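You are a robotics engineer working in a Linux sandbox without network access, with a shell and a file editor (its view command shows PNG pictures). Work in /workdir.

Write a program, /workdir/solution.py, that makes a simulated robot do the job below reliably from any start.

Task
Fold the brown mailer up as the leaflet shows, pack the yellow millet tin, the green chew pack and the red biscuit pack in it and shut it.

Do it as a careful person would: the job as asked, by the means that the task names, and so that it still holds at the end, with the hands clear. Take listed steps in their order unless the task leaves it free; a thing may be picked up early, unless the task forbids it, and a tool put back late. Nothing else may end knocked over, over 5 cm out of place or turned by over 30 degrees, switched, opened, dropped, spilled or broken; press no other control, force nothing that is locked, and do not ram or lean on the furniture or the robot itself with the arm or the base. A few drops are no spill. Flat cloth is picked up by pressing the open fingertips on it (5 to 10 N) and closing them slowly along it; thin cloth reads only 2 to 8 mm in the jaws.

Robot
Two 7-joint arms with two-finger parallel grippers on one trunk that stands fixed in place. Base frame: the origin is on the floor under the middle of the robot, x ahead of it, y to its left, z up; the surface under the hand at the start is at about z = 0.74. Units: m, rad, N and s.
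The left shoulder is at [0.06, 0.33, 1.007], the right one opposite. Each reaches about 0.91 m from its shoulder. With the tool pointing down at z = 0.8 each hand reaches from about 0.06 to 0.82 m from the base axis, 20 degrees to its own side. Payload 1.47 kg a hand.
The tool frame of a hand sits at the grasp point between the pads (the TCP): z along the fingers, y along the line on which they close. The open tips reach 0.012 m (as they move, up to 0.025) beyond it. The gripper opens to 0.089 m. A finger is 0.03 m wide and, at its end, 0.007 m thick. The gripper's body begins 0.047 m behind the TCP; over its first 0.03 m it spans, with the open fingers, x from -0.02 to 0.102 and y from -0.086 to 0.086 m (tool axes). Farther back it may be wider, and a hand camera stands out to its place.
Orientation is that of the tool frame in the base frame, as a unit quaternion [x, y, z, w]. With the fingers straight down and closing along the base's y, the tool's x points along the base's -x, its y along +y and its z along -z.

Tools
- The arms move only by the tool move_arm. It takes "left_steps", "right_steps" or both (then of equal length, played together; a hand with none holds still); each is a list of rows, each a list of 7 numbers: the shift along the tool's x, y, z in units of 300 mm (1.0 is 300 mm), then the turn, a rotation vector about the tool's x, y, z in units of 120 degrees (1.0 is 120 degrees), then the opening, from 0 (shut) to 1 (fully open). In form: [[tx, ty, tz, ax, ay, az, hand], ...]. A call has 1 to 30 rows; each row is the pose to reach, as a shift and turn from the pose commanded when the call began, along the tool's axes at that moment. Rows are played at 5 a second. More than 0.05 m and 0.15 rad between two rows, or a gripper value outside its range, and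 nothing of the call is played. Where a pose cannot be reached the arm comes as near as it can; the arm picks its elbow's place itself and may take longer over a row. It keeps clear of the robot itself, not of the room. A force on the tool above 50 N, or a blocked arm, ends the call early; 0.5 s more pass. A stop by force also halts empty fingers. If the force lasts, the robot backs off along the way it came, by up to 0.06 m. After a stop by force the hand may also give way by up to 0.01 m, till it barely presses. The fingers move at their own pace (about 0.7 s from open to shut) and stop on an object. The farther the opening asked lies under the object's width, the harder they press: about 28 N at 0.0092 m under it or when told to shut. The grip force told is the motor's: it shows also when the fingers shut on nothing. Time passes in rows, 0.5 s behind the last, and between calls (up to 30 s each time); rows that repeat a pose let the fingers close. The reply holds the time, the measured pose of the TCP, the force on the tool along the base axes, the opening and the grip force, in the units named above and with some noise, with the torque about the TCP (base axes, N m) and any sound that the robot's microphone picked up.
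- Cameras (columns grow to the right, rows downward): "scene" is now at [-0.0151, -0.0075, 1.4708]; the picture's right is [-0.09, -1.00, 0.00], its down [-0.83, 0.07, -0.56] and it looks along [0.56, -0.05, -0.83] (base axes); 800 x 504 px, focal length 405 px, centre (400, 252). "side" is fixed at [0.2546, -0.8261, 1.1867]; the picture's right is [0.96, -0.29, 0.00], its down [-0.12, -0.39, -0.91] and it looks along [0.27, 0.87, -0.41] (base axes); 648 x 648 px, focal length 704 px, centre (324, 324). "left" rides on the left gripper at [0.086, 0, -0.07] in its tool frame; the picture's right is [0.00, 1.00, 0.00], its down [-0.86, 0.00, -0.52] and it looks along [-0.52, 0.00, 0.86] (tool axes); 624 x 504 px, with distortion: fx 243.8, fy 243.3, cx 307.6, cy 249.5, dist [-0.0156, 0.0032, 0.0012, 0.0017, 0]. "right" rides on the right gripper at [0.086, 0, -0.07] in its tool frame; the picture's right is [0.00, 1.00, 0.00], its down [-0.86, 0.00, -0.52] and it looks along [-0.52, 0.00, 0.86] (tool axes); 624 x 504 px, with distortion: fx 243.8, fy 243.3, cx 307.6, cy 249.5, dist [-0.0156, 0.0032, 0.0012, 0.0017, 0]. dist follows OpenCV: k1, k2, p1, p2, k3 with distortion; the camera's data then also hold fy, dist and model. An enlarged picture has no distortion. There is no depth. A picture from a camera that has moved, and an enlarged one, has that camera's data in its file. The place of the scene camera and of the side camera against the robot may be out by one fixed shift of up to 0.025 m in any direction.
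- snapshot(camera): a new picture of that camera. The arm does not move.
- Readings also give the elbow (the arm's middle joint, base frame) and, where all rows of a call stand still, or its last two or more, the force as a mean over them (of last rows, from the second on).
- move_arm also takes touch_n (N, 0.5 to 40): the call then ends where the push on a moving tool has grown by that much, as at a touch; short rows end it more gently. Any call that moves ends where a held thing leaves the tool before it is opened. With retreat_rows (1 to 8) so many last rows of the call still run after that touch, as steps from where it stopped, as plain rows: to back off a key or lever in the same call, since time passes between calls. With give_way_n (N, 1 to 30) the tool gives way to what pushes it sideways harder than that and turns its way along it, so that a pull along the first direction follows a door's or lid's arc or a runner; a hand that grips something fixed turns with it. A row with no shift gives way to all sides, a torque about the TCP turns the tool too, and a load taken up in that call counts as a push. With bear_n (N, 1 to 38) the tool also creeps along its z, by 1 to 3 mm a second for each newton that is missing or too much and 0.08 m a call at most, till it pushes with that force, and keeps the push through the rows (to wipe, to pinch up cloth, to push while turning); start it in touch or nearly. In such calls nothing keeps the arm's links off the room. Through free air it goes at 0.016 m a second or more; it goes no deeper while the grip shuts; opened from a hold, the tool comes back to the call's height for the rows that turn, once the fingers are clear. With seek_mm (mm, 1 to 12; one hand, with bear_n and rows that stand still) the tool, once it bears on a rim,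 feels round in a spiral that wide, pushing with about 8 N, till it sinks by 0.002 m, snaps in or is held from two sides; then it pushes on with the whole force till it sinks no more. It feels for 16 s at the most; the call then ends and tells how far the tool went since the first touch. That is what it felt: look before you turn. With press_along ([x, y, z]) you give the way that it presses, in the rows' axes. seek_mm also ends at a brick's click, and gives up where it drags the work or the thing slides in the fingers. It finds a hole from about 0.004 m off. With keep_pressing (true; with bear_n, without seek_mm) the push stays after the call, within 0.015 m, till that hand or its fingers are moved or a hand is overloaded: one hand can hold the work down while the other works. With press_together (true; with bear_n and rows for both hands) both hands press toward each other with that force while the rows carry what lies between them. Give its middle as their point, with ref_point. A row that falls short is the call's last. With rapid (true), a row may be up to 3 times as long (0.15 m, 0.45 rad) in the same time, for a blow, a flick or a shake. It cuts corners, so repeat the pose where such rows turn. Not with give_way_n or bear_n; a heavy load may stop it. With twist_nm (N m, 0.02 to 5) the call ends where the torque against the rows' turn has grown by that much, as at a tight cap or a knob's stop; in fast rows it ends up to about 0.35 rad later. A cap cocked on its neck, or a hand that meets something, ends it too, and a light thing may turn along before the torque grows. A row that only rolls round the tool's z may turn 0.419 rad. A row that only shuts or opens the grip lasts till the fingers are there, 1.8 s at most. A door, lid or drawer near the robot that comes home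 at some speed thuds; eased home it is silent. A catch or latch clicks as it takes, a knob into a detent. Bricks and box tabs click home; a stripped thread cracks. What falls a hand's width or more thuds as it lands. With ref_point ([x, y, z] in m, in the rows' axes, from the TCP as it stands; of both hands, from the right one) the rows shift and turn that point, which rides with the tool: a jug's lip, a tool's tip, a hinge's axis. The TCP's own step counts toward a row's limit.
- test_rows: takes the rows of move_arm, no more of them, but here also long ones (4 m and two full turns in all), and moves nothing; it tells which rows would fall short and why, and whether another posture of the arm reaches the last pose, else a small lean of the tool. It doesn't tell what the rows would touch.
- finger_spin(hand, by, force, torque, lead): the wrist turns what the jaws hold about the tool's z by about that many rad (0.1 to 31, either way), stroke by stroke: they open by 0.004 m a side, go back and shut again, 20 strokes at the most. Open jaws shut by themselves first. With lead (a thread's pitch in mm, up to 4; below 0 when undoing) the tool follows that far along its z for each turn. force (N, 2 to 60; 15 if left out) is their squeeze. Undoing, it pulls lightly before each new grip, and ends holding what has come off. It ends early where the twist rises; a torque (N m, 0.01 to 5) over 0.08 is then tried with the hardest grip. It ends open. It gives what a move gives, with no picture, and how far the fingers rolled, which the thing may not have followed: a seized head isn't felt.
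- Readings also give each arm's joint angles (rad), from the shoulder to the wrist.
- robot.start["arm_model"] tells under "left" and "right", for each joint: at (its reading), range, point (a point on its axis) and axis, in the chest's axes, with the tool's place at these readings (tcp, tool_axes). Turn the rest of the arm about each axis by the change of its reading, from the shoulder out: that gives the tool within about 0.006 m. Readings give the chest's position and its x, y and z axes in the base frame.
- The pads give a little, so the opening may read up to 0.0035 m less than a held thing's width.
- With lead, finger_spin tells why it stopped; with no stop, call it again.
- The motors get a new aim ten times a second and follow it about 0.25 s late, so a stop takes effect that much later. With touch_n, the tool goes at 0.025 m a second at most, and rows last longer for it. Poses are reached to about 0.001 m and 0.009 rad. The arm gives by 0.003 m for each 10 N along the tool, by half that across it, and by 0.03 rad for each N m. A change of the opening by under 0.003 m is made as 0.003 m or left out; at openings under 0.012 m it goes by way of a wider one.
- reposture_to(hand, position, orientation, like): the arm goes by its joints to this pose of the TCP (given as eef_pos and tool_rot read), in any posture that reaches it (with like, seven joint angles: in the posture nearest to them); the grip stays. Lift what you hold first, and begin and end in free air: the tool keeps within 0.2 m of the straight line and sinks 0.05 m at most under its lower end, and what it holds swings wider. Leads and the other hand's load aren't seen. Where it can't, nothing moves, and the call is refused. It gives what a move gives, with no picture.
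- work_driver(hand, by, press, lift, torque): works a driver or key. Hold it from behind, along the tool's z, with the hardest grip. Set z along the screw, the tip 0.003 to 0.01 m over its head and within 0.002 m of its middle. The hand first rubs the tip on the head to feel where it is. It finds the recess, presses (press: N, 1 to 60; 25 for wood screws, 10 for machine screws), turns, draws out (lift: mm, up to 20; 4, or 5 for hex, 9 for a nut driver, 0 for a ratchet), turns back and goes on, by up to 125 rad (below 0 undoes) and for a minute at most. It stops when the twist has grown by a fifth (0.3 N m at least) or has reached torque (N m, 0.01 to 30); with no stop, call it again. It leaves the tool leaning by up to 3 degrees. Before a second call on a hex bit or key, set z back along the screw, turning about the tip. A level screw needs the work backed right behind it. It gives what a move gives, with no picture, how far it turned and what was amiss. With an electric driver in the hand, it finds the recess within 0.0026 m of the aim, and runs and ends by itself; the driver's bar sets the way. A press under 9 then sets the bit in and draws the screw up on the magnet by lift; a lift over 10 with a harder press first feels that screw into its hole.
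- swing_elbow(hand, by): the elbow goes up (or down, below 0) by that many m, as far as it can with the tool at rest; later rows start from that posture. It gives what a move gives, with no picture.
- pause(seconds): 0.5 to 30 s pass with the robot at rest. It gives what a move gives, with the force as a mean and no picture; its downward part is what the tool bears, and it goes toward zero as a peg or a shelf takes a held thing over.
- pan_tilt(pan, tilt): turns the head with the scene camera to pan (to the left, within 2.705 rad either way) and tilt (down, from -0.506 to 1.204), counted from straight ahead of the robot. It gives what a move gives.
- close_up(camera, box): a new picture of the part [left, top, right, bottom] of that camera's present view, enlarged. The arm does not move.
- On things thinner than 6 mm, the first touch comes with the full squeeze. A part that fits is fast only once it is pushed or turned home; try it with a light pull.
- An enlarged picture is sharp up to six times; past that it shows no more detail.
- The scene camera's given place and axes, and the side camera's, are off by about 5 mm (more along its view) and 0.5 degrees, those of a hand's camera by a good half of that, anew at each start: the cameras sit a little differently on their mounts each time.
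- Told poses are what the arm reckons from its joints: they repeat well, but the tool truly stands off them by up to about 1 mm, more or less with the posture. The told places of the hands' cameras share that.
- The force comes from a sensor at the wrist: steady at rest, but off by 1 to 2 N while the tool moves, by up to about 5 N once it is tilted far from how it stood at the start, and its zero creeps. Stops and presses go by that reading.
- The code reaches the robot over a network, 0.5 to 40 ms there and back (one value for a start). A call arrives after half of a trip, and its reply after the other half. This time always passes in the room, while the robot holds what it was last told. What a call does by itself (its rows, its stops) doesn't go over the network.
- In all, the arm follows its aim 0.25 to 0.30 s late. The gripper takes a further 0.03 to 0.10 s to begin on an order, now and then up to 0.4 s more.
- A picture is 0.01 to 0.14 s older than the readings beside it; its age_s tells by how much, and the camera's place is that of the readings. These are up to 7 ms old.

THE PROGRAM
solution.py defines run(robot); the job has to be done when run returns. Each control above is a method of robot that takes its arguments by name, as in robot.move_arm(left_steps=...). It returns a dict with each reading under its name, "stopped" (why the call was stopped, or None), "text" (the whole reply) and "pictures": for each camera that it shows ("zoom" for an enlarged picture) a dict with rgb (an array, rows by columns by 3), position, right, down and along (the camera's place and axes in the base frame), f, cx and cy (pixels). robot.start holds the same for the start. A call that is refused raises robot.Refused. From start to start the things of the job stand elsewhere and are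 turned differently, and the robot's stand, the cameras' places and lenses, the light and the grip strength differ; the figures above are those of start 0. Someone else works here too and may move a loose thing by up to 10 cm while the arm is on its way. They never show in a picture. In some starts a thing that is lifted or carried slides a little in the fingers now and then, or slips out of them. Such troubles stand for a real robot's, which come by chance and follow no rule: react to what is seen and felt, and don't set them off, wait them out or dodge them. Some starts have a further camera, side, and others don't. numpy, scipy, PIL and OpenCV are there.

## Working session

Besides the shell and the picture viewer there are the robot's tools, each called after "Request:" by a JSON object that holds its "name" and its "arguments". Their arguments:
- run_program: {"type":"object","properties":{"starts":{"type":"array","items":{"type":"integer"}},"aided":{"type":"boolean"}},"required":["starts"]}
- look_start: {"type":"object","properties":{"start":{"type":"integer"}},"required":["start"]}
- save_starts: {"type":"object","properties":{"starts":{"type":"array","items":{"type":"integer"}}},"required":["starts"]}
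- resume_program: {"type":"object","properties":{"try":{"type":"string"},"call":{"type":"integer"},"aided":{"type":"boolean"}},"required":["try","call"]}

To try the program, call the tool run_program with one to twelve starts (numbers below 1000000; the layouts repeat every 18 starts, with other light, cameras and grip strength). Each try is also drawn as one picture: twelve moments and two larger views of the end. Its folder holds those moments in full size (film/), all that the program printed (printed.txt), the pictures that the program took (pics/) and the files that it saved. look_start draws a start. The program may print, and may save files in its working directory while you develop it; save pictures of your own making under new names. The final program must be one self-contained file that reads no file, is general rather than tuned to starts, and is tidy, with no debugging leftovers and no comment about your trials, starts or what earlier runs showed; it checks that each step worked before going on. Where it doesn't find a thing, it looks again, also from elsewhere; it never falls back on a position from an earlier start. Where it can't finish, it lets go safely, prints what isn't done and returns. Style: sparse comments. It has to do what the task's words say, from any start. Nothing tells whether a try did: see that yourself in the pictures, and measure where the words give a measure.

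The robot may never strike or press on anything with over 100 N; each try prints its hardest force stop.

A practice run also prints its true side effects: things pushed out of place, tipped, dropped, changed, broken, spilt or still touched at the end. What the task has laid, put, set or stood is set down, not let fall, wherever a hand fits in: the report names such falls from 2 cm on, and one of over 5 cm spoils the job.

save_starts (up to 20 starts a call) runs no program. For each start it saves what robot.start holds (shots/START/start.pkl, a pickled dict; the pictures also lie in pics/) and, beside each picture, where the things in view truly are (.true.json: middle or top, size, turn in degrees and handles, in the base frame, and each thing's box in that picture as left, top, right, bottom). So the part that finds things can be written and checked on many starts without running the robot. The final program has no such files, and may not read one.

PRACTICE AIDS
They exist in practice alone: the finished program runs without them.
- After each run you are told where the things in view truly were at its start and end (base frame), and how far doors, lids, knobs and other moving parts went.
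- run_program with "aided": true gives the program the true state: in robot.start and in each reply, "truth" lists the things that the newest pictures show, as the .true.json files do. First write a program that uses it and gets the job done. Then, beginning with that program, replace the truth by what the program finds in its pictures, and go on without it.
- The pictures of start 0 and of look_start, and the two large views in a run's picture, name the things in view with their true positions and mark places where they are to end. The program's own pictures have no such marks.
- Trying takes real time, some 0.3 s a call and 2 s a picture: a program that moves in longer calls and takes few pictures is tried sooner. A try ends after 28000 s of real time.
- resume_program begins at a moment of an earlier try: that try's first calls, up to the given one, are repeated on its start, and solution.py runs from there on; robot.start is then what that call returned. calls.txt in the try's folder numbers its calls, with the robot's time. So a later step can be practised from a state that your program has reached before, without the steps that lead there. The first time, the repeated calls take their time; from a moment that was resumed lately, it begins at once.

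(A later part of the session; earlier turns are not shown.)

Request:
{"name": "run_program", "arguments": {"starts": [312,313,314,315,316,317,318,319,320,321,322,323], "aided": true}}

```text
start 312: the program ran to its end; ended at 846 s after 434 calls; force stops 0; side effects: none; picture: runs/080_start312/film.png
truly, at the start (base frame, m): brown mailer middle [0.512, -0.15, 0.741], turned -119.0 degrees; yellow millet tin middle [0.728, 0.05, 0.748], turned -129.0 degrees; brown mailer inside top [0.516, -0.152, 0.743], turned -119.0 degrees; green chew pack middle [0.381, -0.453, 0.748], turned 158.0 degrees; red biscuit pack middle [0.556, -0.489, 0.748], turned 130.0 degrees; brown mailer left front ear middle [0.493, -0.002, 0.741], turned to -0.0 degrees (shut 90.0, open 0.0); brown mailer front wall middle [0.434, -0.107, 0.741], turned to 0.0 degrees (shut 90.0, open 0.0); brown mailer left outer wall middle [0.575, -0.034, 0.741], turned to -0.0 degrees (shut 90.0, open 0.0); brown mailer left wall top middle [0.593, -0.002, 0.741], turned to -0.0 degrees (shut 90.0, open 0.0); brown mailer left inner wall middle [0.61, 0.029, 0.741], turned to -0.0 degrees (shut 90.0, open 0.0); brown mailer left back ear middle [0.647, -0.087, 0.742], turned to 0.0 degrees (shut 90.0, open 0.0); brown mailer right inner wall middle [0.415, -0.328, 0.741], turned to 0.0 degrees (shut 90.0, open 0.0); brown mailer right front ear middle [0.377, -0.213, 0.741], turned to -0.0 degrees (shut 90.0, open 0.0); brown mailer back wall middle [0.591, -0.193, 0.742], turned to 0.0 degrees (shut 90.0, open 0.0); brown mailer right wall top middle [0.432, -0.297, 0.741], turned to -0.0 degrees (shut 90.0, open 0.0); brown mailer right outer wall middle [0.449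, -0.265, 0.741], turned to -0.0 degrees (shut 90.0, open 0.0)
truly, at the end (base frame, m): brown mailer middle [0.509, -0.002, 0.741], turned -89.0 degrees; yellow millet tin middle [0.506, -0.006, 0.751], turned 55.0 degrees; brown mailer inside top [0.513, -0.002, 0.743], turned -89.0 degrees; green chew pack middle [0.504, -0.064, 0.751], turned 1.0 degrees; red biscuit pack middle [0.505, 0.055, 0.751], turned 1.0 degrees; brown mailer right wall top middle [0.51, -0.098, 0.808], turned to 90.2 degrees (shut 90.0, open 0.0); brown mailer left wall top middle [0.508, 0.093, 0.808], turned to 89.9 degrees (shut 90.0, open 0.0); brown mailer right front ear middle [0.479, -0.098, 0.773], turned to 89.5 degrees (shut 90.0, open 0.0); brown mailer right outer wall middle [0.511, -0.101, 0.775], turned to 89.6 degrees (shut 90.0, open 0.0); brown mailer right lid wing middle [0.511, -0.089, 0.782], turned to 90.1 degrees (shut 90.0, open 0.0); brown mailer right inner wall middle [0.51, -0.094, 0.775], turned to 89.2 degrees (shut 90.0, open 0.0); brown mailer left front ear middle [0.476, 0.092, 0.773], turned to 89.5 degrees (shut 90.0, open 0.0); brown mailer right back ear middle [0.541, -0.097, 0.773], turned to 89.5 degrees (shut 90.0, open 0.0); brown mailer left outer wall middle [0.508, 0.096, 0.775], turned to 89.6 degrees (shut 90.0, open 0.0); brown mailer left lid wing middle [0.509, 0.085, 0.782], turned to 89.6 degrees (shut 90.0, open 0.0); brown mailer left inner wall middle [0.508, 0.089, 0.775], turned to 89.5 degrees (shut 90.0, open 0.0)
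truly, parts that move: brown mailer left front ear turns from 90 (shut) to 0 (open) degrees: -0 at the start, -13.9 to 167.9 on the way, 89.5 at the end; brown mailer front wall turns from 90 (shut) to 0 (open) degrees: 0 at the start, 0 to 143.9 on the way, 89.2 at the end; brown mailer left outer wall turns from 90 (shut) to 0 (open) degrees: -0 at the start, -0 to 90.4 on the way, 89.6 at the end; brown mailer left wall top turns from 90 (shut) to 0 (open) degrees: -0 at the start, -0.6 to 98.5 on the way, 89.9 at the end; brown mailer left inner wall turns from 90 (shut) to 0 (open) degrees: -0 at the start, -0 to 108.4 on the way, 89.5 at the end; brown mailer left back ear turns from 90 (shut) to 0 (open) degrees: 0 at the start, -15 to 159.9 on the way, 89.5 at the end; brown mailer right inner wall turns from 90 (shut) to 0 (open) degrees: 0 at the start, -0.1 to 106.3 on the way, 89.2 at the end; brown mailer right front ear turns from 90 (shut) to 0 (open) degrees: -0 at the start, -13.9 to 168.8 on the way, 89.5 at the end
0@22 1@44 2@94 3@131 4@161 5@183 6@206 7@245 8@281 9@302 10@332 11@353 12@358 13@376 14@401 14@424 The mailer is folded, packed and shut.
END 434  [array([61.6, -6.3, 11. ]), array([-57.4,  -3.5,  11. ]), array([ 3.6, -3.4, 11. ])]

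start 313: the program ran to its end; ended at 832 s after 444 calls; force stops 0; side effects: none; picture: runs/080_start313/film.png
truly, at the start (base frame, m): brown mailer middle [0.515, -0.006, 0.741], turned -66.0 degrees; yellow millet tin middle [0.573, 0.291, 0.748], turned -142.0 degrees; brown mailer inside top [0.519, -0.004, 0.743], turned -66.0 degrees; green chew pack middle [0.472, -0.36, 0.748], turned 119.0 degrees; red biscuit pack middle [0.747, -0.187, 0.748], turned 3.0 degrees; brown mailer left lid wing middle [0.632, 0.168, 0.741], turned to 0.0 degrees (shut 90.0, open 0.0); brown mailer left back ear middle [0.547, 0.14, 0.741], turned to 0.0 degrees (shut 90.0, open 0.0); brown mailer right front ear middle [0.484, -0.152, 0.741], turned to -0.0 degrees (shut 90.0, open 0.0); brown mailer right wall top middle [0.584, -0.159, 0.741], turned to 0.0 degrees (shut 90.0, open 0.0); brown mailer right outer wall middle [0.569, -0.126, 0.741], turned to -0.0 degrees (shut 90.0, open 0.0); brown mailer lid middle [0.677, 0.066, 0.741], turned to -0.0 degrees (shut 90.0, open 0.0); brown mailer right inner wall middle [0.598, -0.192, 0.741], turned to 0.0 degrees (shut 90.0, open 0.0); brown mailer left wall top middle [0.447, 0.147, 0.741], turned to 0.0 degrees (shut 90.0, open 0.0); brown mailer left inner wall middle [0.432, 0.18, 0.741], turned to 0.0 degrees (shut 90.0, open 0.0); brown mailer left outer wall middle [0.462, 0.114, 0.741], turned to -0.0 degrees (shut 90.0, open 0.0); brown mailer front wall middle [0.434, -0.042, 0.741], turned to 0.0 degrees (shut 90.0, open 0.0)
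truly, at the end (base frame, m): brown mailer middle [0.508, -0.004, 0.741], turned -90.0 degrees; yellow millet tin middle [0.507, -0.007, 0.751], turned 34.0 degrees; brown mailer inside top [0.512, -0.004, 0.743], turned -90.0 degrees; green chew pack middle [0.503, -0.066, 0.751], turned 179.0 degrees; red biscuit pack middle [0.505, 0.054, 0.751], turned 180.0 degrees; brown mailer right wall top middle [0.508, -0.099, 0.807], turned to 91.4 degrees (shut 90.0, open 0.0); brown mailer left wall top middle [0.508, 0.091, 0.807], turned to 90.6 degrees (shut 90.0, open 0.0); brown mailer right front ear middle [0.477, -0.099, 0.773], turned to 89.5 degrees (shut 90.0, open 0.0); brown mailer right outer wall middle [0.508, -0.102, 0.775], turned to 89.6 degrees (shut 90.0, open 0.0); brown mailer right lid wing middle [0.508, -0.091, 0.783], turned to 90.0 degrees (shut 90.0, open 0.0); brown mailer right inner wall middle [0.508, -0.095, 0.775], turned to 88.0 degrees (shut 90.0, open 0.0); brown mailer right back ear middle [0.539, -0.099, 0.773], turned to 89.5 degrees (shut 90.0, open 0.0); brown mailer left front ear middle [0.476, 0.091, 0.773], turned to 89.5 degrees (shut 90.0, open 0.0); brown mailer left lid wing middle [0.508, 0.083, 0.783], turned to 89.6 degrees (shut 90.0, open 0.0); brown mailer left outer wall middle [0.508, 0.095, 0.775], turned to 89.6 degrees (shut 90.0, open 0.0); brown mailer left inner wall middle [0.508, 0.088, 0.775], turned to 88.8 degrees (shut 90.0, open 0.0)
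truly, parts that move: brown mailer left lid wing turns from 90 (shut) to 0 (open) degrees: 0 at the start, -0.2 to 172 on the way, 89.6 at the end; brown mailer left back ear turns from 90 (shut) to 0 (open) degrees: 0 at the start, -12.3 to 160.2 on the way, 89.5 at the end; brown mailer right front ear turns from 90 (shut) to 0 (open) degrees: -0 at the start, -14.3 to 167.2 on the way, 89.5 at the end; brown mailer right wall top turns from 90 (shut) to 0 (open) degrees: 0 at the start, 0 to 99.3 on the way, 91.4 at the end; brown mailer right outer wall turns from 90 (shut) to 0 (open) degrees: -0 at the start, -0 to 90.4 on the way, 89.6 at the end; brown mailer lid turns from 90 (shut) to 0 (open) degrees: -0 at the start, -3.9 to 88.7 on the way, 88.7 at the end; brown mailer right inner wall turns from 90 (shut) to 0 (open) degrees: 0 at the start, -0.1 to 107.3 on the way, 88 at the end; brown mailer left wall top turns from 90 (shut) to 0 (open) degrees: 0 at the start, -0.6 to 93.4 on the way, 90.6 at the end
0@20 1@58 2@116 3@156 4@186 5@208 6@231 7@268 8@304 9@327 10@352 #364 held off 10.5 err 0.1
11@373 12@378 13@396 14@421 #442 look v56 0.96 at 510,2,-89 err[-5.7  1.8]/0.8  | lid=90 flap=81
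The mailer is folded, packed and shut.
END 444  [array([62., -5., 11.]), array([-58.,  -3.,  11.]), array([ 3., -1., 11.])]

start 314: the program ran to its end; ended at 835 s after 447 calls; force stops 0; side effects: none; picture: runs/080_start314/film.png
truly, at the start (base frame, m): brown mailer middle [0.523, 0.06, 0.741], turned -113.0 degrees; yellow millet tin middle [0.472, 0.36, 0.748], turned -4.0 degrees; brown mailer inside top [0.527, 0.058, 0.743], turned -113.0 degrees; green chew pack middle [0.633, -0.251, 0.748], turned -168.0 degrees; red biscuit pack middle [0.712, -0.283, 0.748], turned -92.0 degrees; brown mailer left front ear middle [0.489, 0.205, 0.741], turned to -0.0 degrees (shut 90.0, open 0.0); brown mailer front wall middle [0.441, 0.095, 0.741], turned to 0.0 degrees (shut 90.0, open 0.0); brown mailer left outer wall middle [0.575, 0.181, 0.741], turned to -0.0 degrees (shut 90.0, open 0.0); brown mailer left wall top middle [0.589, 0.214, 0.741], turned to 0.0 degrees (shut 90.0, open 0.0); brown mailer left inner wall middle [0.603, 0.247, 0.741], turned to 0.0 degrees (shut 90.0, open 0.0); brown mailer right front ear middle [0.395, -0.016, 0.741], turned to -0.0 degrees (shut 90.0, open 0.0); brown mailer left back ear middle [0.651, 0.135, 0.741], turned to 0.0 degrees (shut 90.0, open 0.0); brown mailer back wall middle [0.605, 0.024, 0.741], turned to -0.0 degrees (shut 90.0, open 0.0); brown mailer right outer wall middle [0.471, -0.061, 0.741], turned to -0.0 degrees (shut 90.0, open 0.0); brown mailer right wall top middle [0.457, -0.095, 0.741], turned to 0.0 degrees (shut 90.0, open 0.0)
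truly, at the end (base frame, m): brown mailer middle [0.511, -0.001, 0.741], turned -91.0 degrees; yellow millet tin middle [0.509, -0.004, 0.751], turned 169.0 degrees; brown mailer inside top [0.515, -0.001, 0.743], turned -91.0 degrees; green chew pack middle [0.511, -0.062, 0.751], turned -3.0 degrees; red biscuit pack middle [0.512, 0.056, 0.751], turned 1.0 degrees; brown mailer right wall top middle [0.51, -0.096, 0.808], turned to 90.0 degrees (shut 90.0, open 0.0); brown mailer left wall top middle [0.512, 0.095, 0.808], turned to 90.1 degrees (shut 90.0, open 0.0); brown mailer right front ear middle [0.478, -0.095, 0.773], turned to 89.5 degrees (shut 90.0, open 0.0); brown mailer right outer wall middle [0.51, -0.099, 0.775], turned to 89.6 degrees (shut 90.0, open 0.0); brown mailer right lid wing middle [0.51, -0.088, 0.783], turned to 90.0 degrees (shut 90.0, open 0.0); brown mailer right inner wall middle [0.51, -0.092, 0.775], turned to 89.4 degrees (shut 90.0, open 0.0); brown mailer left front ear middle [0.48, 0.095, 0.773], turned to 89.5 degrees (shut 90.0, open 0.0); brown mailer left outer wall middle [0.512, 0.098, 0.775], turned to 89.6 degrees (shut 90.0, open 0.0); brown mailer left lid wing middle [0.512, 0.086, 0.783], turned to 90.0 degrees (shut 90.0, open 0.0); brown mailer right back ear middle [0.541, -0.096, 0.773], turned to 89.5 degrees (shut 90.0, open 0.0); brown mailer left inner wall middle [0.512, 0.091, 0.775], turned to 89.2 degrees (shut 90.0, open 0.0)
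truly, parts that move: brown mailer left front ear turns from 90 (shut) to 0 (open) degrees: -0 at the start, -16.2 to 169.5 on the way, 89.5 at the end; brown mailer front wall turns from 90 (shut) to 0 (open) degrees: 0 at the start, 0 to 144.7 on the way, 89.2 at the end; brown mailer left outer wall turns from 90 (shut) to 0 (open) degrees: -0 at the start, -0.1 to 90.4 on the way, 89.6 at the end; brown mailer left wall top turns from 90 (shut) to 0 (open) degrees: 0 at the start, -0.7 to 97.3 on the way, 90.1 at the end; brown mailer left inner wall turns from 90 (shut) to 0 (open) degrees: 0 at the start, 0 to 110.1 on the way, 89.2 at the end; brown mailer right front ear turns from 90 (shut) to 0 (open) degrees: -0 at the start, -16.2 to 167.6 on the way, 89.5 at the end; brown mailer left back ear turns from 90 (shut) to 0 (open) degrees: 0 at the start, -12.5 to 160.6 on the way, 89.5 at the end; brown mailer back wall turns from 90 (shut) to 0 (open) degrees: -0 at the start, -0 to 142.9 on the way, 91.1 at the end
0@20 1@58 2@108 3@147 creasing the long walls: out of reach
4@183 5@207 6@230 7@267 8@304 9@325 10@353 #367 held off 7.4 err 1.8
11@375 12@380 13@398 14@423 The mailer is folded, packed and shut.
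END 446  [array([61.3,  0.6, 11. ]), array([-56.7,   0.4,  11. ]), array([ 3.4, -2. , 11. ])]

start 315: the program ran to its end; ended at 862 s after 444 calls; force stops 0; side effects: none; picture: runs/080_start315/film.png
truly, at the start (base frame, m): brown mailer middle [0.621, -0.06, 0.741], turned 107.0 degrees; yellow millet tin middle [0.528, 0.264, 0.748], turned -130.0 degrees; brown mailer inside top [0.617, -0.062, 0.743], turned 107.0 degrees; green chew pack middle [0.514, -0.427, 0.748], turned -33.0 degrees; red biscuit pack middle [0.63, -0.379, 0.748], turned 61.0 degrees; brown mailer left lid wing middle [0.485, -0.22, 0.741], turned to 0.0 degrees (shut 90.0, open 0.0); brown mailer right back ear middle [0.501, 0.028, 0.741], turned to 0.0 degrees (shut 90.0, open 0.0); brown mailer right inner wall middle [0.561, 0.134, 0.741], turned to 0.0 degrees (shut 90.0, open 0.0); brown mailer tuck flap middle [0.371, -0.138, 0.741], turned to -0.0 degrees (shut 90.0, open 0.0); brown mailer right wall top middle [0.571, 0.1, 0.741], turned to 0.0 degrees (shut 90.0, open 0.0); brown mailer right lid wing middle [0.418, -0.007, 0.741], turned to 0.0 degrees (shut 90.0, open 0.0); brown mailer right outer wall middle [0.582, 0.065, 0.741], turned to -0.0 degrees (shut 90.0, open 0.0); brown mailer left back ear middle [0.573, -0.201, 0.741], turned to 0.0 degrees (shut 90.0, open 0.0); brown mailer lid middle [0.452, -0.113, 0.741], turned to -0.0 degrees (shut 90.0, open 0.0); brown mailer back wall middle [0.536, -0.087, 0.741], turned to -0.0 degrees (shut 90.0, open 0.0); brown mailer right front ear middle [0.67, 0.08, 0.741], turned to -0.0 degrees (shut 90.0, open 0.0)
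truly, at the end (base frame, m): brown mailer middle [0.507, -0.001, 0.741], turned -90.0 degrees; yellow millet tin middle [0.504, -0.004, 0.751], turned 47.0 degrees; brown mailer inside top [0.511, -0.001, 0.743], turned -90.0 degrees; green chew pack middle [0.505, -0.062, 0.751], turned 179.0 degrees; red biscuit pack middle [0.508, 0.056, 0.751], turned -179.0 degrees; brown mailer right wall top middle [0.507, -0.096, 0.808], turned to 90.0 degrees (shut 90.0, open 0.0); brown mailer left wall top middle [0.506, 0.094, 0.808], turned to 90.0 degrees (shut 90.0, open 0.0); brown mailer right front ear middle [0.475, -0.096, 0.773], turned to 89.5 degrees (shut 90.0, open 0.0); brown mailer right outer wall middle [0.507, -0.1, 0.775], turned to 89.6 degrees (shut 90.0, open 0.0); brown mailer right lid wing middle [0.507, -0.088, 0.782], turned to 90.1 degrees (shut 90.0, open 0.0); brown mailer right inner wall middle [0.507, -0.093, 0.775], turned to 89.4 degrees (shut 90.0, open 0.0); brown mailer left front ear middle [0.475, 0.094, 0.773], turned to 89.5 degrees (shut 90.0, open 0.0); brown mailer left outer wall middle [0.506, 0.097, 0.775], turned to 89.6 degrees (shut 90.0, open 0.0); brown mailer right back ear middle [0.538, -0.096, 0.773], turned to 89.5 degrees (shut 90.0, open 0.0); brown mailer left lid wing middle [0.507, 0.086, 0.782], turned to 89.3 degrees (shut 90.0, open 0.0); brown mailer left inner wall middle [0.506, 0.09, 0.775], turned to 89.4 degrees (shut 90.0, open 0.0)
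truly, parts that move: brown mailer left lid wing turns from 90 (shut) to 0 (open) degrees: 0 at the start, -0.1 to 171.3 on the way, 89.3 at the end; brown mailer right back ear turns from 90 (shut) to 0 (open) degrees: 0 at the start, -13.6 to 159.6 on the way, 89.5 at the end; brown mailer right inner wall turns from 90 (shut) to 0 (open) degrees: 0 at the start, -0.1 to 107.5 on the way, 89.4 at the end; brown mailer tuck flap turns from 90 (shut) to 0 (open) degrees: -0 at the start, -0 to 119.2 on the way, 90.1 at the end; brown mailer right wall top turns from 90 (shut) to 0 (open) degrees: 0 at the start, 0 to 99.4 on the way, 90 at the end; brown mailer right lid wing turns from 90 (shut) to 0 (open) degrees: 0 at the start, -1.4 to 172 on the way, 90.1 at the end; brown mailer right outer wall turns from 90 (shut) to 0 (open) degrees: -0 at the start, -0 to 90.4 on the way, 89.6 at the end; brown mailer left back ear turns from 90 (shut) to 0 (open) degrees: 0 at the start, -13.6 to 157.4 on the way, 89.5 at the end
0@20 1@41 2@124 3@161 4@191 5@213 6@236 7@273 8@308 9@329 10@352 11@373 12@378 13@396 14@421 The mailer is folded, packed and shut.
END 444  [array([60.7, -2. , 11. ]), array([-57.3,   1.6,  11. ]), array([ 2.7, -2.7, 11. ])]

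start 316: the program ran to its end; ended at 839 s after 427 calls; force stops 0; side effects: none; picture: runs/080_start316/film.png
truly, at the start (base frame, m): brown mailer middle [0.442, -0.078, 0.741], turned -70.0 degrees; yellow millet tin middle [0.678, 0.356, 0.748], turned 87.0 degrees; brown mailer inside top [0.446, -0.077, 0.743], turned -70.0 degrees; green chew pack middle [0.648, -0.248, 0.748], turned 0.0 degrees; red biscuit pack middle [0.603, -0.378, 0.748], turned 39.0 degrees; brown mailer right front ear middle [0.401, -0.221, 0.741], turned to -0.0 degrees (shut 90.0, open 0.0); brown mailer left inner wall middle [0.372, 0.113, 0.741], turned to 0.0 degrees (shut 90.0, open 0.0); brown mailer left wall top middle [0.384, 0.079, 0.741], turned to 0.0 degrees (shut 90.0, open 0.0); brown mailer right outer wall middle [0.487, -0.202, 0.741], turned to -0.0 degrees (shut 90.0, open 0.0); brown mailer left outer wall middle [0.397, 0.045, 0.741], turned to -0.0 degrees (shut 90.0, open 0.0); brown mailer right wall top middle [0.5, -0.236, 0.741], turned to 0.0 degrees (shut 90.0, open 0.0); brown mailer right inner wall middle [0.512, -0.27, 0.741], turned to 0.0 degrees (shut 90.0, open 0.0); brown mailer front wall middle [0.358, -0.109, 0.741], turned to 0.0 degrees (shut 90.0, open 0.0); brown mailer left back ear middle [0.484, 0.065, 0.741], turned to 0.0 degrees (shut 90.0, open 0.0); brown mailer left front ear middle [0.318, 0.004, 0.741], turned to -0.0 degrees (shut 90.0, open 0.0); brown mailer right back ear middle [0.566, -0.161, 0.741], turned to 0.0 degrees (shut 90.0, open 0.0)
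truly, at the end (base frame, m): brown mailer middle [0.512, 0.0, 0.741], turned -91.0 degrees; yellow millet tin middle [0.508, -0.004, 0.751], turned -95.0 degrees; brown mailer inside top [0.516, 0.0, 0.743], turned -91.0 degrees; green chew pack middle [0.506, -0.066, 0.751], turned 179.0 degrees; red biscuit pack middle [0.506, 0.06, 0.751], turned 180.0 degrees; brown mailer right wall top middle [0.511, -0.095, 0.808], turned to 89.5 degrees (shut 90.0, open 0.0); brown mailer left wall top middle [0.513, 0.095, 0.808], turned to 89.0 degrees (shut 90.0, open 0.0); brown mailer right front ear middle [0.479, -0.095, 0.773], turned to 89.5 degrees (shut 90.0, open 0.0); brown mailer right outer wall middle [0.511, -0.098, 0.775], turned to 89.6 degrees (shut 90.0, open 0.0); brown mailer right lid wing middle [0.511, -0.087, 0.783], turned to 89.5 degrees (shut 90.0, open 0.0); brown mailer right inner wall middle [0.511, -0.091, 0.775], turned to 89.8 degrees (shut 90.0, open 0.0); brown mailer left front ear middle [0.482, 0.096, 0.773], turned to 89.5 degrees (shut 90.0, open 0.0); brown mailer left outer wall middle [0.513, 0.099, 0.775], turned to 89.6 degrees (shut 90.0, open 0.0); brown mailer left lid wing middle [0.514, 0.087, 0.783], turned to 90.0 degrees (shut 90.0, open 0.0); brown mailer right back ear middle [0.542, -0.095, 0.773], turned to 89.5 degrees (shut 90.0, open 0.0); brown mailer left inner wall middle [0.513, 0.091, 0.775], turned to 90.3 degrees (shut 90.0, open 0.0)
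truly, parts that move: brown mailer right front ear turns from 90 (shut) to 0 (open) degrees: -0 at the start, -14.2 to 167.5 on the way, 89.5 at the end; brown mailer left inner wall turns from 90 (shut) to 0 (open) degrees: 0 at the start, 0 to 108.1 on the way, 90.3 at the end; brown mailer left wall top turns from 90 (shut) to 0 (open) degrees: 0 at the start, -0.6 to 91.9 on the way, 89 at the end; brown mailer right outer wall turns from 90 (shut) to 0 (open) degrees: -0 at the start, -0 to 90.4 on the way, 89.6 at the end; brown mailer left outer wall turns from 90 (shut) to 0 (open) degrees: -0 at the start, -0 to 90.4 on the way, 89.6 at the end; brown mailer right wall top turns from 90 (shut) to 0 (open) degrees: 0 at the start, 0 to 99.3 on the way, 89.5 at the end; brown mailer right inner wall turns from 90 (shut) to 0 (open) degrees: 0 at the start, -0.1 to 107 on the way, 89.8 at the end; brown mailer front wall turns from 90 (shut) to 0 (open) degrees: 0 at the start, 0 to 144 on the way, 89.2 at the end
0@20 1@40 2@89 3@128 4@158 5@180 6@203 7@241 8@276 9@297 10@320 #332 held off 6.2 err 2.7
11@341 12@361 13@379 14@404 The mailer is folded, packed and shut.
END 427  [array([66.1, -5.3, 11. ]), array([-59.9,  -6.6,  11. ]), array([ 4., -4., 11.])]

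start 317: the program ran to its end; ended at 886 s after 494 calls; force stops 0; side effects: none; picture: runs/080_start317/film.png
truly, at the start (base frame, m): brown mailer middle [0.44, 0.008, 0.741], turned -55.0 degrees; yellow millet tin middle [0.463, 0.267, 0.748], turned 148.0 degrees; brown mailer inside top [0.443, 0.01, 0.743], turned -55.0 degrees; green chew pack middle [0.627, -0.217, 0.748], turned 3.0 degrees; red biscuit pack middle [0.607, -0.368, 0.748], turned -84.0 degrees; brown mailer left lid wing middle [0.523, 0.2, 0.741], turned to 0.0 degrees (shut 90.0, open 0.0); brown mailer lid middle [0.586, 0.108, 0.741], turned to -0.0 degrees (shut 90.0, open 0.0); brown mailer tuck flap middle [0.655, 0.156, 0.741], turned to -0.0 degrees (shut 90.0, open 0.0); brown mailer left back ear middle [0.444, 0.156, 0.741], turned to 0.0 degrees (shut 90.0, open 0.0); brown mailer back wall middle [0.514, 0.058, 0.741], turned to -0.0 degrees (shut 90.0, open 0.0); brown mailer right lid wing middle [0.649, 0.016, 0.741], turned to 0.0 degrees (shut 90.0, open 0.0); brown mailer left outer wall middle [0.365, 0.116, 0.741], turned to -0.0 degrees (shut 90.0, open 0.0); brown mailer left wall top middle [0.345, 0.146, 0.741], turned to 0.0 degrees (shut 90.0, open 0.0); brown mailer right back ear middle [0.58, -0.041, 0.741], turned to 0.0 degrees (shut 90.0, open 0.0); brown mailer left inner wall middle [0.324, 0.175, 0.741], turned to 0.0 degrees (shut 90.0, open 0.0); brown mailer right front ear middle [0.435, -0.141, 0.741], turned to -0.0 degrees (shut 90.0, open 0.0)
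truly, at the end (base frame, m): brown mailer middle [0.497, 0.001, 0.741], turned -89.0 degrees; yellow millet tin middle [0.495, -0.003, 0.751], turned -55.0 degrees; brown mailer inside top [0.501, 0.001, 0.743], turned -89.0 degrees; green chew pack middle [0.5, -0.063, 0.751], turned 179.0 degrees; red biscuit pack middle [0.497, 0.058, 0.751], turned 2.0 degrees; brown mailer right wall top middle [0.498, -0.095, 0.808], turned to 90.1 degrees (shut 90.0, open 0.0); brown mailer left wall top middle [0.495, 0.096, 0.808], turned to 89.5 degrees (shut 90.0, open 0.0); brown mailer right front ear middle [0.466, -0.095, 0.773], turned to 89.5 degrees (shut 90.0, open 0.0); brown mailer right outer wall middle [0.498, -0.098, 0.775], turned to 89.6 degrees (shut 90.0, open 0.0); brown mailer right lid wing middle [0.498, -0.086, 0.783], turned to 90.2 degrees (shut 90.0, open 0.0); brown mailer right inner wall middle [0.498, -0.091, 0.775], turned to 89.3 degrees (shut 90.0, open 0.0); brown mailer left front ear middle [0.463, 0.095, 0.773], turned to 89.5 degrees (shut 90.0, open 0.0); brown mailer left outer wall middle [0.495, 0.099, 0.775], turned to 89.6 degrees (shut 90.0, open 0.0); brown mailer left lid wing middle [0.495, 0.088, 0.783], turned to 90.0 degrees (shut 90.0, open 0.0); brown mailer right back ear middle [0.529, -0.094, 0.773], turned to 89.5 degrees (shut 90.0, open 0.0); brown mailer left inner wall middle [0.495, 0.092, 0.775], turned to 89.8 degrees (shut 90.0, open 0.0)
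truly, parts that move: brown mailer left lid wing turns from 90 (shut) to 0 (open) degrees: 0 at the start, 0 to 172 on the way, 90 at the end; brown mailer lid turns from 90 (shut) to 0 (open) degrees: -0 at the start, -4.3 to 88.9 on the way, 88.9 at the end; brown mailer tuck flap turns from 90 (shut) to 0 (open) degrees: -0 at the start, -0 to 115.8 on the way, 90.8 at the end; brown mailer left back ear turns from 90 (shut) to 0 (open) degrees: 0 at the start, -12.8 to 159.1 on the way, 89.5 at the end; brown mailer back wall turns from 90 (shut) to 0 (open) degrees: -0 at the start, -0 to 143.1 on the way, 91.1 at the end; brown mailer right lid wing turns from 90 (shut) to 0 (open) degrees: 0 at the start, -1.3 to 172 on the way, 90.2 at the end; brown mailer left outer wall turns from 90 (shut) to 0 (open) degrees: -0 at the start, -0 to 90.4 on the way, 89.6 at the end; brown mailer left wall top turns from 90 (shut) to 0 (open) degrees: 0 at the start, -0.6 to 95.8 on the way, 89.5 at the end
0@20 1@65 2@122 3@166 4@196 5@218 6@241 7@279 8@314 9@335 10@358 packing the yellow millet tin: stopped in row 9 (left hand): the held thing left the tool; the commanded pose is now the measured one
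10@384 packing the yellow millet tin: stopped in row 4 (left hand): the held thing left the tool; the commanded pose is now the measured one
10@402 11@423 12@428 13@446 14@471 The mailer is folded, packed and shut.
END 494  [array([63.7,  2.4, 11. ]), array([-57.3,   1.2,  11. ]), array([ 3.6, -1.7, 11. ])]

start 318: the program ran to its end; ended at 870 s after 463 calls; force stops 0; side effects: none; picture: runs/080_start318/film.png
truly, at the start (base frame, m): brown mailer middle [0.462, 0.098, 0.741], turned -92.0 degrees; yellow millet tin middle [0.645, 0.335, 0.748], turned 94.0 degrees; brown mailer inside top [0.466, 0.097, 0.743], turned -92.0 degrees; green chew pack middle [0.524, -0.31, 0.748], turned -95.0 degrees; red biscuit pack middle [0.674, -0.142, 0.748], turned -121.0 degrees; brown mailer right inner wall middle [0.454, -0.106, 0.741], turned to 0.0 degrees (shut 90.0, open 0.0); brown mailer right wall top middle [0.455, -0.07, 0.741], turned to 0.0 degrees (shut 90.0, open 0.0); brown mailer left front ear middle [0.379, 0.221, 0.741], turned to -0.0 degrees (shut 90.0, open 0.0); brown mailer left outer wall middle [0.467, 0.229, 0.741], turned to -0.0 degrees (shut 90.0, open 0.0); brown mailer left wall top middle [0.469, 0.265, 0.741], turned to 0.0 degrees (shut 90.0, open 0.0); brown mailer right outer wall middle [0.457, -0.034, 0.741], turned to -0.0 degrees (shut 90.0, open 0.0); brown mailer front wall middle [0.373, 0.101, 0.741], turned to 0.0 degrees (shut 90.0, open 0.0); brown mailer left inner wall middle [0.47, 0.301, 0.741], turned to 0.0 degrees (shut 90.0, open 0.0); brown mailer right front ear middle [0.369, -0.019, 0.741], turned to -0.0 degrees (shut 90.0, open 0.0); brown mailer left back ear middle [0.555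, 0.214, 0.741], turned to 0.0 degrees (shut 90.0, open 0.0); brown mailer right back ear middle [0.545, -0.026, 0.741], turned to 0.0 degrees (shut 90.0, open 0.0)
truly, at the end (base frame, m): brown mailer middle [0.512, -0.002, 0.741], turned -90.0 degrees; yellow millet tin middle [0.509, -0.003, 0.751], turned -99.0 degrees; brown mailer inside top [0.516, -0.002, 0.743], turned -90.0 degrees; green chew pack middle [0.508, -0.06, 0.751], turned -1.0 degrees; red biscuit pack middle [0.507, 0.051, 0.751], turned 0.0 degrees; brown mailer right wall top middle [0.512, -0.097, 0.807], turned to 90.6 degrees (shut 90.0, open 0.0); brown mailer left wall top middle [0.511, 0.094, 0.808], turned to 89.5 degrees (shut 90.0, open 0.0); brown mailer right front ear middle [0.48, -0.097, 0.773], turned to 89.5 degrees (shut 90.0, open 0.0); brown mailer right outer wall middle [0.512, -0.1, 0.775], turned to 89.6 degrees (shut 90.0, open 0.0); brown mailer right lid wing middle [0.513, -0.089, 0.783], turned to 90.1 degrees (shut 90.0, open 0.0); brown mailer right inner wall middle [0.512, -0.093, 0.775], turned to 88.7 degrees (shut 90.0, open 0.0); brown mailer left front ear middle [0.479, 0.093, 0.773], turned to 89.5 degrees (shut 90.0, open 0.0); brown mailer left outer wall middle [0.511, 0.097, 0.775], turned to 89.6 degrees (shut 90.0, open 0.0); brown mailer left lid wing middle [0.512, 0.086, 0.783], turned to 89.6 degrees (shut 90.0, open 0.0); brown mailer right back ear middle [0.543, -0.097, 0.773], turned to 89.5 degrees (shut 90.0, open 0.0); brown mailer left inner wall middle [0.511, 0.09, 0.775], turned to 89.8 degrees (shut 90.0, open 0.0)
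truly, parts that move: brown mailer right inner wall turns from 90 (shut) to 0 (open) degrees: 0 at the start, 0 to 108.4 on the way, 88.7 at the end; brown mailer right wall top turns from 90 (shut) to 0 (open) degrees: 0 at the start, 0 to 99.4 on the way, 90.6 at the end; brown mailer left front ear turns from 90 (shut) to 0 (open) degrees: -0 at the start, -12.2 to 168.1 on the way, 89.5 at the end; brown mailer left outer wall turns from 90 (shut) to 0 (open) degrees: -0 at the start, -0 to 90.4 on the way, 89.6 at the end; brown mailer left wall top turns from 90 (shut) to 0 (open) degrees: 0 at the start, -0.6 to 92.7 on the way, 89.5 at the end; brown mailer right outer wall turns from 90 (shut) to 0 (open) degrees: -0 at the start, -0 to 90.4 on the way, 89.6 at the end; brown mailer front wall turns from 90 (shut) to 0 (open) degrees: 0 at the start, 0 to 142.9 on the way, 89.2 at the end; brown mailer left inner wall turns from 90 (shut) to 0 (open) degrees: 0 at the start, 0 to 109.4 on the way, 89.8 at the end
0@20 1@79 2@127 #160 look v23 0.93 at 449,-22,-88 err[ 2.1 -5. ]/0.8  | back=48
3@160 4@190 5@212 6@235 7@272 8@308 9@331 10@354 11@375 #377 inside v52 gre[58.7 -2.9 91.2]e[1.9 1.3] red[-68.1 -10.8  90.1]e[-11.   -5.3] yel[ 1.1 -4.1 89.5]e[ 0.2 -0.7]
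12@387 13@405 14@430 14@453 The mailer is folded, packed and shut.
END 463  [array([58.3, -4. , 11. ]), array([-52.7,  -4.4,  11. ]), array([ 1.3, -2.7, 11. ])]

start 319: the program ran to its end; ended at 874 s after 463 calls; force stops 0; side effects: none; picture: runs/080_start319/film.png
truly, at the start (base frame, m): brown mailer middle [0.467, -0.12, 0.741], turned -88.0 degrees; yellow millet tin middle [0.666, 0.159, 0.748], turned 112.0 degrees; brown mailer inside top [0.471, -0.12, 0.743], turned -88.0 degrees; green chew pack middle [0.51, -0.449, 0.748], turned 156.0 degrees; red biscuit pack middle [0.633, -0.32, 0.748], turned -28.0 degrees; brown mailer right inner wall middle [0.473, -0.323, 0.741], turned to 0.0 degrees (shut 90.0, open 0.0); brown mailer right wall top middle [0.472, -0.288, 0.741], turned to 0.0 degrees (shut 90.0, open 0.0); brown mailer right outer wall middle [0.471, -0.251, 0.741], turned to -0.0 degrees (shut 90.0, open 0.0); brown mailer left front ear middle [0.376, -0.003, 0.741], turned to -0.0 degrees (shut 90.0, open 0.0); brown mailer left inner wall middle [0.461, 0.084, 0.741], turned to 0.0 degrees (shut 90.0, open 0.0); brown mailer left wall top middle [0.462, 0.048, 0.741], turned to 0.0 degrees (shut 90.0, open 0.0); brown mailer left outer wall middle [0.463, 0.011, 0.741], turned to -0.0 degrees (shut 90.0, open 0.0); brown mailer right front ear middle [0.383, -0.243, 0.741], turned to -0.0 degrees (shut 90.0, open 0.0); brown mailer right back ear middle [0.559, -0.237, 0.741], turned to 0.0 degrees (shut 90.0, open 0.0); brown mailer left back ear middle [0.552, 0.003, 0.741], turned to 0.0 degrees (shut 90.0, open 0.0); brown mailer front wall middle [0.378, -0.123, 0.741], turned to 0.0 degrees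 (shut 90.0, open 0.0)
truly, at the end (base frame, m): brown mailer middle [0.51, 0.0, 0.741], turned -89.0 degrees; yellow millet tin middle [0.515, -0.003, 0.751], turned -68.0 degrees; brown mailer inside top [0.514, 0.0, 0.743], turned -89.0 degrees; green chew pack middle [0.496, -0.06, 0.751], turned 0.0 degrees; red biscuit pack middle [0.504, 0.057, 0.751], turned -178.0 degrees; brown mailer right wall top middle [0.511, -0.095, 0.808], turned to 90.2 degrees (shut 90.0, open 0.0); brown mailer left wall top middle [0.508, 0.095, 0.808], turned to 89.6 degrees (shut 90.0, open 0.0); brown mailer right front ear middle [0.48, -0.096, 0.773], turned to 89.5 degrees (shut 90.0, open 0.0); brown mailer right outer wall middle [0.512, -0.098, 0.775], turned to 89.6 degrees (shut 90.0, open 0.0); brown mailer right lid wing middle [0.512, -0.087, 0.782], turned to 90.1 degrees (shut 90.0, open 0.0); brown mailer right inner wall middle [0.511, -0.091, 0.775], turned to 89.2 degrees (shut 90.0, open 0.0); brown mailer left front ear middle [0.476, 0.095, 0.773], turned to 89.5 degrees (shut 90.0, open 0.0); brown mailer left outer wall middle [0.508, 0.099, 0.775], turned to 89.6 degrees (shut 90.0, open 0.0); brown mailer left lid wing middle [0.509, 0.087, 0.782], turned to 89.1 degrees (shut 90.0, open 0.0); brown mailer right back ear middle [0.542, -0.095, 0.773], turned to 89.5 degrees (shut 90.0, open 0.0); brown mailer left inner wall middle [0.508, 0.091, 0.775], turned to 89.8 degrees (shut 90.0, open 0.0)
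truly, parts that move: brown mailer right inner wall turns from 90 (shut) to 0 (open) degrees: 0 at the start, -0.1 to 108.4 on the way, 89.2 at the end; brown mailer right wall top turns from 90 (shut) to 0 (open) degrees: 0 at the start, 0 to 99.4 on the way, 90.2 at the end; brown mailer right outer wall turns from 90 (shut) to 0 (open) degrees: -0 at the start, -0 to 90.4 on the way, 89.6 at the end; brown mailer left front ear turns from 90 (shut) to 0 (open) degrees: -0 at the start, -13.8 to 167.1 on the way, 89.5 at the end; brown mailer left inner wall turns from 90 (shut) to 0 (open) degrees: 0 at the start, 0 to 108.8 on the way, 89.8 at the end; brown mailer left wall top turns from 90 (shut) to 0 (open) degrees: 0 at the start, -0.6 to 98.3 on the way, 89.6 at the end; brown mailer left outer wall turns from 90 (shut) to 0 (open) degrees: -0 at the start, -0 to 90.4 on the way, 89.6 at the end; brown mailer right front ear turns from 90 (shut) to 0 (open) degrees: -0 at the start, -13.8 to 168.2 on the way, 89.5 at the end
0@22 1@61 2@109 3@147 4@177 5@199 6@222 7@261 8@298 packing the green chew pack: stopped in row 7 (right hand): the held thing left the tool; the commanded pose is now the measured one
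#316 find v35 green chew pack [509.9 -57.3  89.9] err[21.9 -0.3]
9@316 10@339 11@360 #362 inside v46 gre[ 58.  -10.1  90. ]e[0.4 4.4] red[-56.7  -3.2  90.7]e[-0.5  0.9] yel[ 2.9  5.  89.1]e[-0.2  0.4]
#369 inside v47 gre[58.6 -9.8 89.9]e[0.8 4.5] red[-56.6  -3.7  90.7]e[-0.6  0.7] yel[ 2.6  4.9 89.1]e[-0.5 -0.7]
#376 inside v48 gre[58.5 -9.4 90.8]e[1.9 5.1] red[-57.   -2.   89.8]e[-0.8  2.1] yel[ 2.4  6.6 88.7]e[-0.6  1.9]
#385 inside v49 gre[ 58.2 -10.   89.9]e[0.3 4.3] red[-57.1  -3.6  90. ]e[-1.1  0.8] yel[ 3.1  5.3 88.9]e[-0.   0.7]
#394 inside v50 gre[59.  -9.1 89.6]e[1.4 4.7] red[-56.8  -3.9  90.7]e[-0.6  0.4] yel[ 2.5  5.6 88.7]e[-0.6  0.2]
12@397 13@415 14@440 #461 look v58 0.99 at 509,5,-88 err[-5.5 -0.9]/0.3  | lid=93 flap=78
The mailer is folded, packed and shut.
END 463  [array([ 59.7, -15.2,  11. ]), array([-57.1,  -4.8,  11. ]), array([ 3.1,  4.9, 11. ])]

start 320: the program ran to its end; ended at 882 s after 454 calls; force stops 0; side effects: none; picture: runs/080_start320/film.png
truly, at the start (base frame, m): brown mailer middle [0.541, 0.049, 0.741], turned -20.0 degrees; yellow millet tin middle [0.503, 0.408, 0.748], turned 16.0 degrees; brown mailer inside top [0.542, 0.053, 0.743], turned -20.0 degrees; green chew pack middle [0.591, -0.259, 0.748], turned 139.0 degrees; red biscuit pack middle [0.686, -0.194, 0.748], turned 99.0 degrees; brown mailer left lid wing middle [0.496, 0.254, 0.741], turned to 0.0 degrees (shut 90.0, open 0.0); brown mailer left back ear middle [0.458, 0.173, 0.741], turned to 0.0 degrees (shut 90.0, open 0.0); brown mailer lid middle [0.601, 0.216, 0.741], turned to -0.0 degrees (shut 90.0, open 0.0); brown mailer back wall middle [0.571, 0.134, 0.741], turned to -0.0 degrees (shut 90.0, open 0.0); brown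 mailer left outer wall middle [0.417, 0.093, 0.741], turned to -0.0 degrees (shut 90.0, open 0.0); brown mailer left wall top middle [0.383, 0.106, 0.741], turned to 0.0 degrees (shut 90.0, open 0.0); brown mailer tuck flap middle [0.629, 0.296, 0.741], turned to -0.0 degrees (shut 90.0, open 0.0); brown mailer left inner wall middle [0.349, 0.118, 0.741], turned to 0.0 degrees (shut 90.0, open 0.0); brown mailer right lid wing middle [0.706, 0.179, 0.741], turned to 0.0 degrees (shut 90.0, open 0.0); brown mailer front wall middle [0.511, -0.035, 0.741], turned to 0.0 degrees (shut 90.0, open 0.0); brown mailer left front ear middle [0.398, 0.007, 0.741], turned to -0.0 degrees (shut 90.0, open 0.0)
truly, at the end (base frame, m): brown mailer middle [0.507, 0.001, 0.741], turned -90.0 degrees; yellow millet tin middle [0.511, -0.004, 0.751], turned -171.0 degrees; brown mailer inside top [0.511, 0.001, 0.743], turned -90.0 degrees; green chew pack middle [0.506, -0.062, 0.751], turned -1.0 degrees; red biscuit pack middle [0.507, 0.05, 0.751], turned 180.0 degrees; brown mailer right wall top middle [0.508, -0.094, 0.807], turned to 90.6 degrees (shut 90.0, open 0.0); brown mailer left wall top middle [0.507, 0.096, 0.808], turned to 89.8 degrees (shut 90.0, open 0.0); brown mailer right front ear middle [0.476, -0.094, 0.773], turned to 89.5 degrees (shut 90.0, open 0.0); brown mailer right outer wall middle [0.508, -0.098, 0.775], turned to 89.6 degrees (shut 90.0, open 0.0); brown mailer right lid wing middle [0.508, -0.086, 0.782], turned to 90.3 degrees (shut 90.0, open 0.0); brown mailer right inner wall middle [0.508, -0.09, 0.775], turned to 88.8 degrees (shut 90.0, open 0.0); brown mailer left front ear middle [0.475, 0.096, 0.773], turned to 89.5 degrees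 (shut 90.0, open 0.0); brown mailer left outer wall middle [0.507, 0.099, 0.775], turned to 89.6 degrees (shut 90.0, open 0.0); brown mailer left lid wing middle [0.507, 0.088, 0.782], turned to 90.4 degrees (shut 90.0, open 0.0); brown mailer right back ear middle [0.539, -0.094, 0.773], turned to 89.5 degrees (shut 90.0, open 0.0); brown mailer left inner wall middle [0.507, 0.092, 0.775], turned to 89.6 degrees (shut 90.0, open 0.0)
truly, parts that move: brown mailer left lid wing turns from 90 (shut) to 0 (open) degrees: 0 at the start, 0 to 172 on the way, 90.4 at the end; brown mailer left back ear turns from 90 (shut) to 0 (open) degrees: 0 at the start, -14.1 to 160.7 on the way, 89.5 at the end; brown mailer lid turns from 90 (shut) to 0 (open) degrees: -0 at the start, -4.4 to 89.5 on the way, 89.5 at the end; brown mailer back wall turns from 90 (shut) to 0 (open) degrees: -0 at the start, -0 to 143.7 on the way, 91.1 at the end; brown mailer left outer wall turns from 90 (shut) to 0 (open) degrees: -0 at the start, -0.1 to 90.4 on the way, 89.6 at the end; brown mailer left wall top turns from 90 (shut) to 0 (open) degrees: 0 at the start, -0.6 to 93.8 on the way, 89.8 at the end; brown mailer tuck flap turns from 90 (shut) to 0 (open) degrees: -0 at the start, -0 to 118.9 on the way, 90.1 at the end; brown mailer left inner wall turns from 90 (shut) to 0 (open) degrees: 0 at the start, 0 to 109.3 on the way, 89.6 at the end
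0@20 1@56 2@124 3@161 4@191 5@213 6@236 7@274 8@310 9@331 10@354 11@375 #377 inside v48 gre[ 61.1   0.7 268.8]e[1.2 1. ] red[-62.7   2.3  89.4]e[-7.7  0.8] yel[ 3.9  4.8 89.2]e[-0.1  0.3]
12@388 13@406 14@431 The mailer is folded, packed and shut.
END 454  [array([63. , -1.7, 11. ]), array([-49. ,  -0.1,  11. ]), array([ 5. ,  3.6, 11. ])]

start 321: the program ran to its end; ended at 818 s after 418 calls; force stops 0; side effects: none; picture: runs/080_start321/film.png
truly, at the start (base frame, m): brown mailer middle [0.422, -0.068, 0.741], turned -81.0 degrees; yellow millet tin middle [0.531, 0.177, 0.748], turned -142.0 degrees; brown mailer inside top [0.426, -0.067, 0.743], turned -81.0 degrees; green chew pack middle [0.317, -0.425, 0.748], turned 71.0 degrees; red biscuit pack middle [0.643, -0.36, 0.748], turned -33.0 degrees; brown mailer right inner wall middle [0.456, -0.269, 0.741], turned to 0.0 degrees (shut 90.0, open 0.0); brown mailer right wall top middle [0.45, -0.233, 0.741], turned to 0.0 degrees (shut 90.0, open 0.0); brown mailer right outer wall middle [0.444, -0.198, 0.741], turned to -0.0 degrees (shut 90.0, open 0.0); brown mailer left outer wall middle [0.401, 0.062, 0.741], turned to -0.0 degrees (shut 90.0, open 0.0); brown mailer left wall top middle [0.395, 0.098, 0.741], turned to 0.0 degrees (shut 90.0, open 0.0); brown mailer right front ear middle [0.355, -0.201, 0.741], turned to -0.0 degrees (shut 90.0, open 0.0); brown mailer left inner wall middle [0.389, 0.133, 0.741], turned to 0.0 degrees (shut 90.0, open 0.0); brown mailer left front ear middle [0.316, 0.036, 0.741], turned to -0.0 degrees (shut 90.0, open 0.0); brown mailer left back ear middle [0.49, 0.065, 0.741], turned to 0.0 degrees (shut 90.0, open 0.0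); brown mailer right back ear middle [0.529, -0.172, 0.741], turned to 0.0 degrees (shut 90.0, open 0.0); brown mailer front wall middle [0.334, -0.083, 0.741], turned to 0.0 degrees (shut 90.0, open 0.0)
truly, at the end (base frame, m): brown mailer middle [0.499, -0.002, 0.741], turned -90.0 degrees; yellow millet tin middle [0.495, -0.005, 0.751], turned 35.0 degrees; brown mailer inside top [0.503, -0.002, 0.743], turned -90.0 degrees; green chew pack middle [0.502, -0.066, 0.751], turned 180.0 degrees; red biscuit pack middle [0.501, 0.058, 0.751], turned -180.0 degrees; brown mailer right wall top middle [0.499, -0.097, 0.808], turned to 89.8 degrees (shut 90.0, open 0.0); brown mailer left wall top middle [0.499, 0.094, 0.808], turned to 87.4 degrees (shut 90.0, open 0.0); brown mailer right front ear middle [0.467, -0.097, 0.773], turned to 89.5 degrees (shut 90.0, open 0.0); brown mailer right outer wall middle [0.499, -0.1, 0.775], turned to 89.6 degrees (shut 90.0, open 0.0); brown mailer right lid wing middle [0.499, -0.089, 0.783], turned to 90.0 degrees (shut 90.0, open 0.0); brown mailer right inner wall middle [0.499, -0.093, 0.775], turned to 89.6 degrees (shut 90.0, open 0.0); brown mailer right back ear middle [0.529, -0.097, 0.773], turned to 89.5 degrees (shut 90.0, open 0.0); brown mailer left front ear middle [0.467, 0.094, 0.773], turned to 89.5 degrees (shut 90.0, open 0.0); brown mailer left outer wall middle [0.499, 0.097, 0.775], turned to 89.6 degrees (shut 90.0, open 0.0); brown mailer left lid wing middle [0.499, 0.085, 0.783], turned to 90.2 degrees (shut 90.0, open 0.0); brown mailer left inner wall middle [0.499, 0.09, 0.775], turned to 91.9 degrees (shut 90.0, open 0.0)
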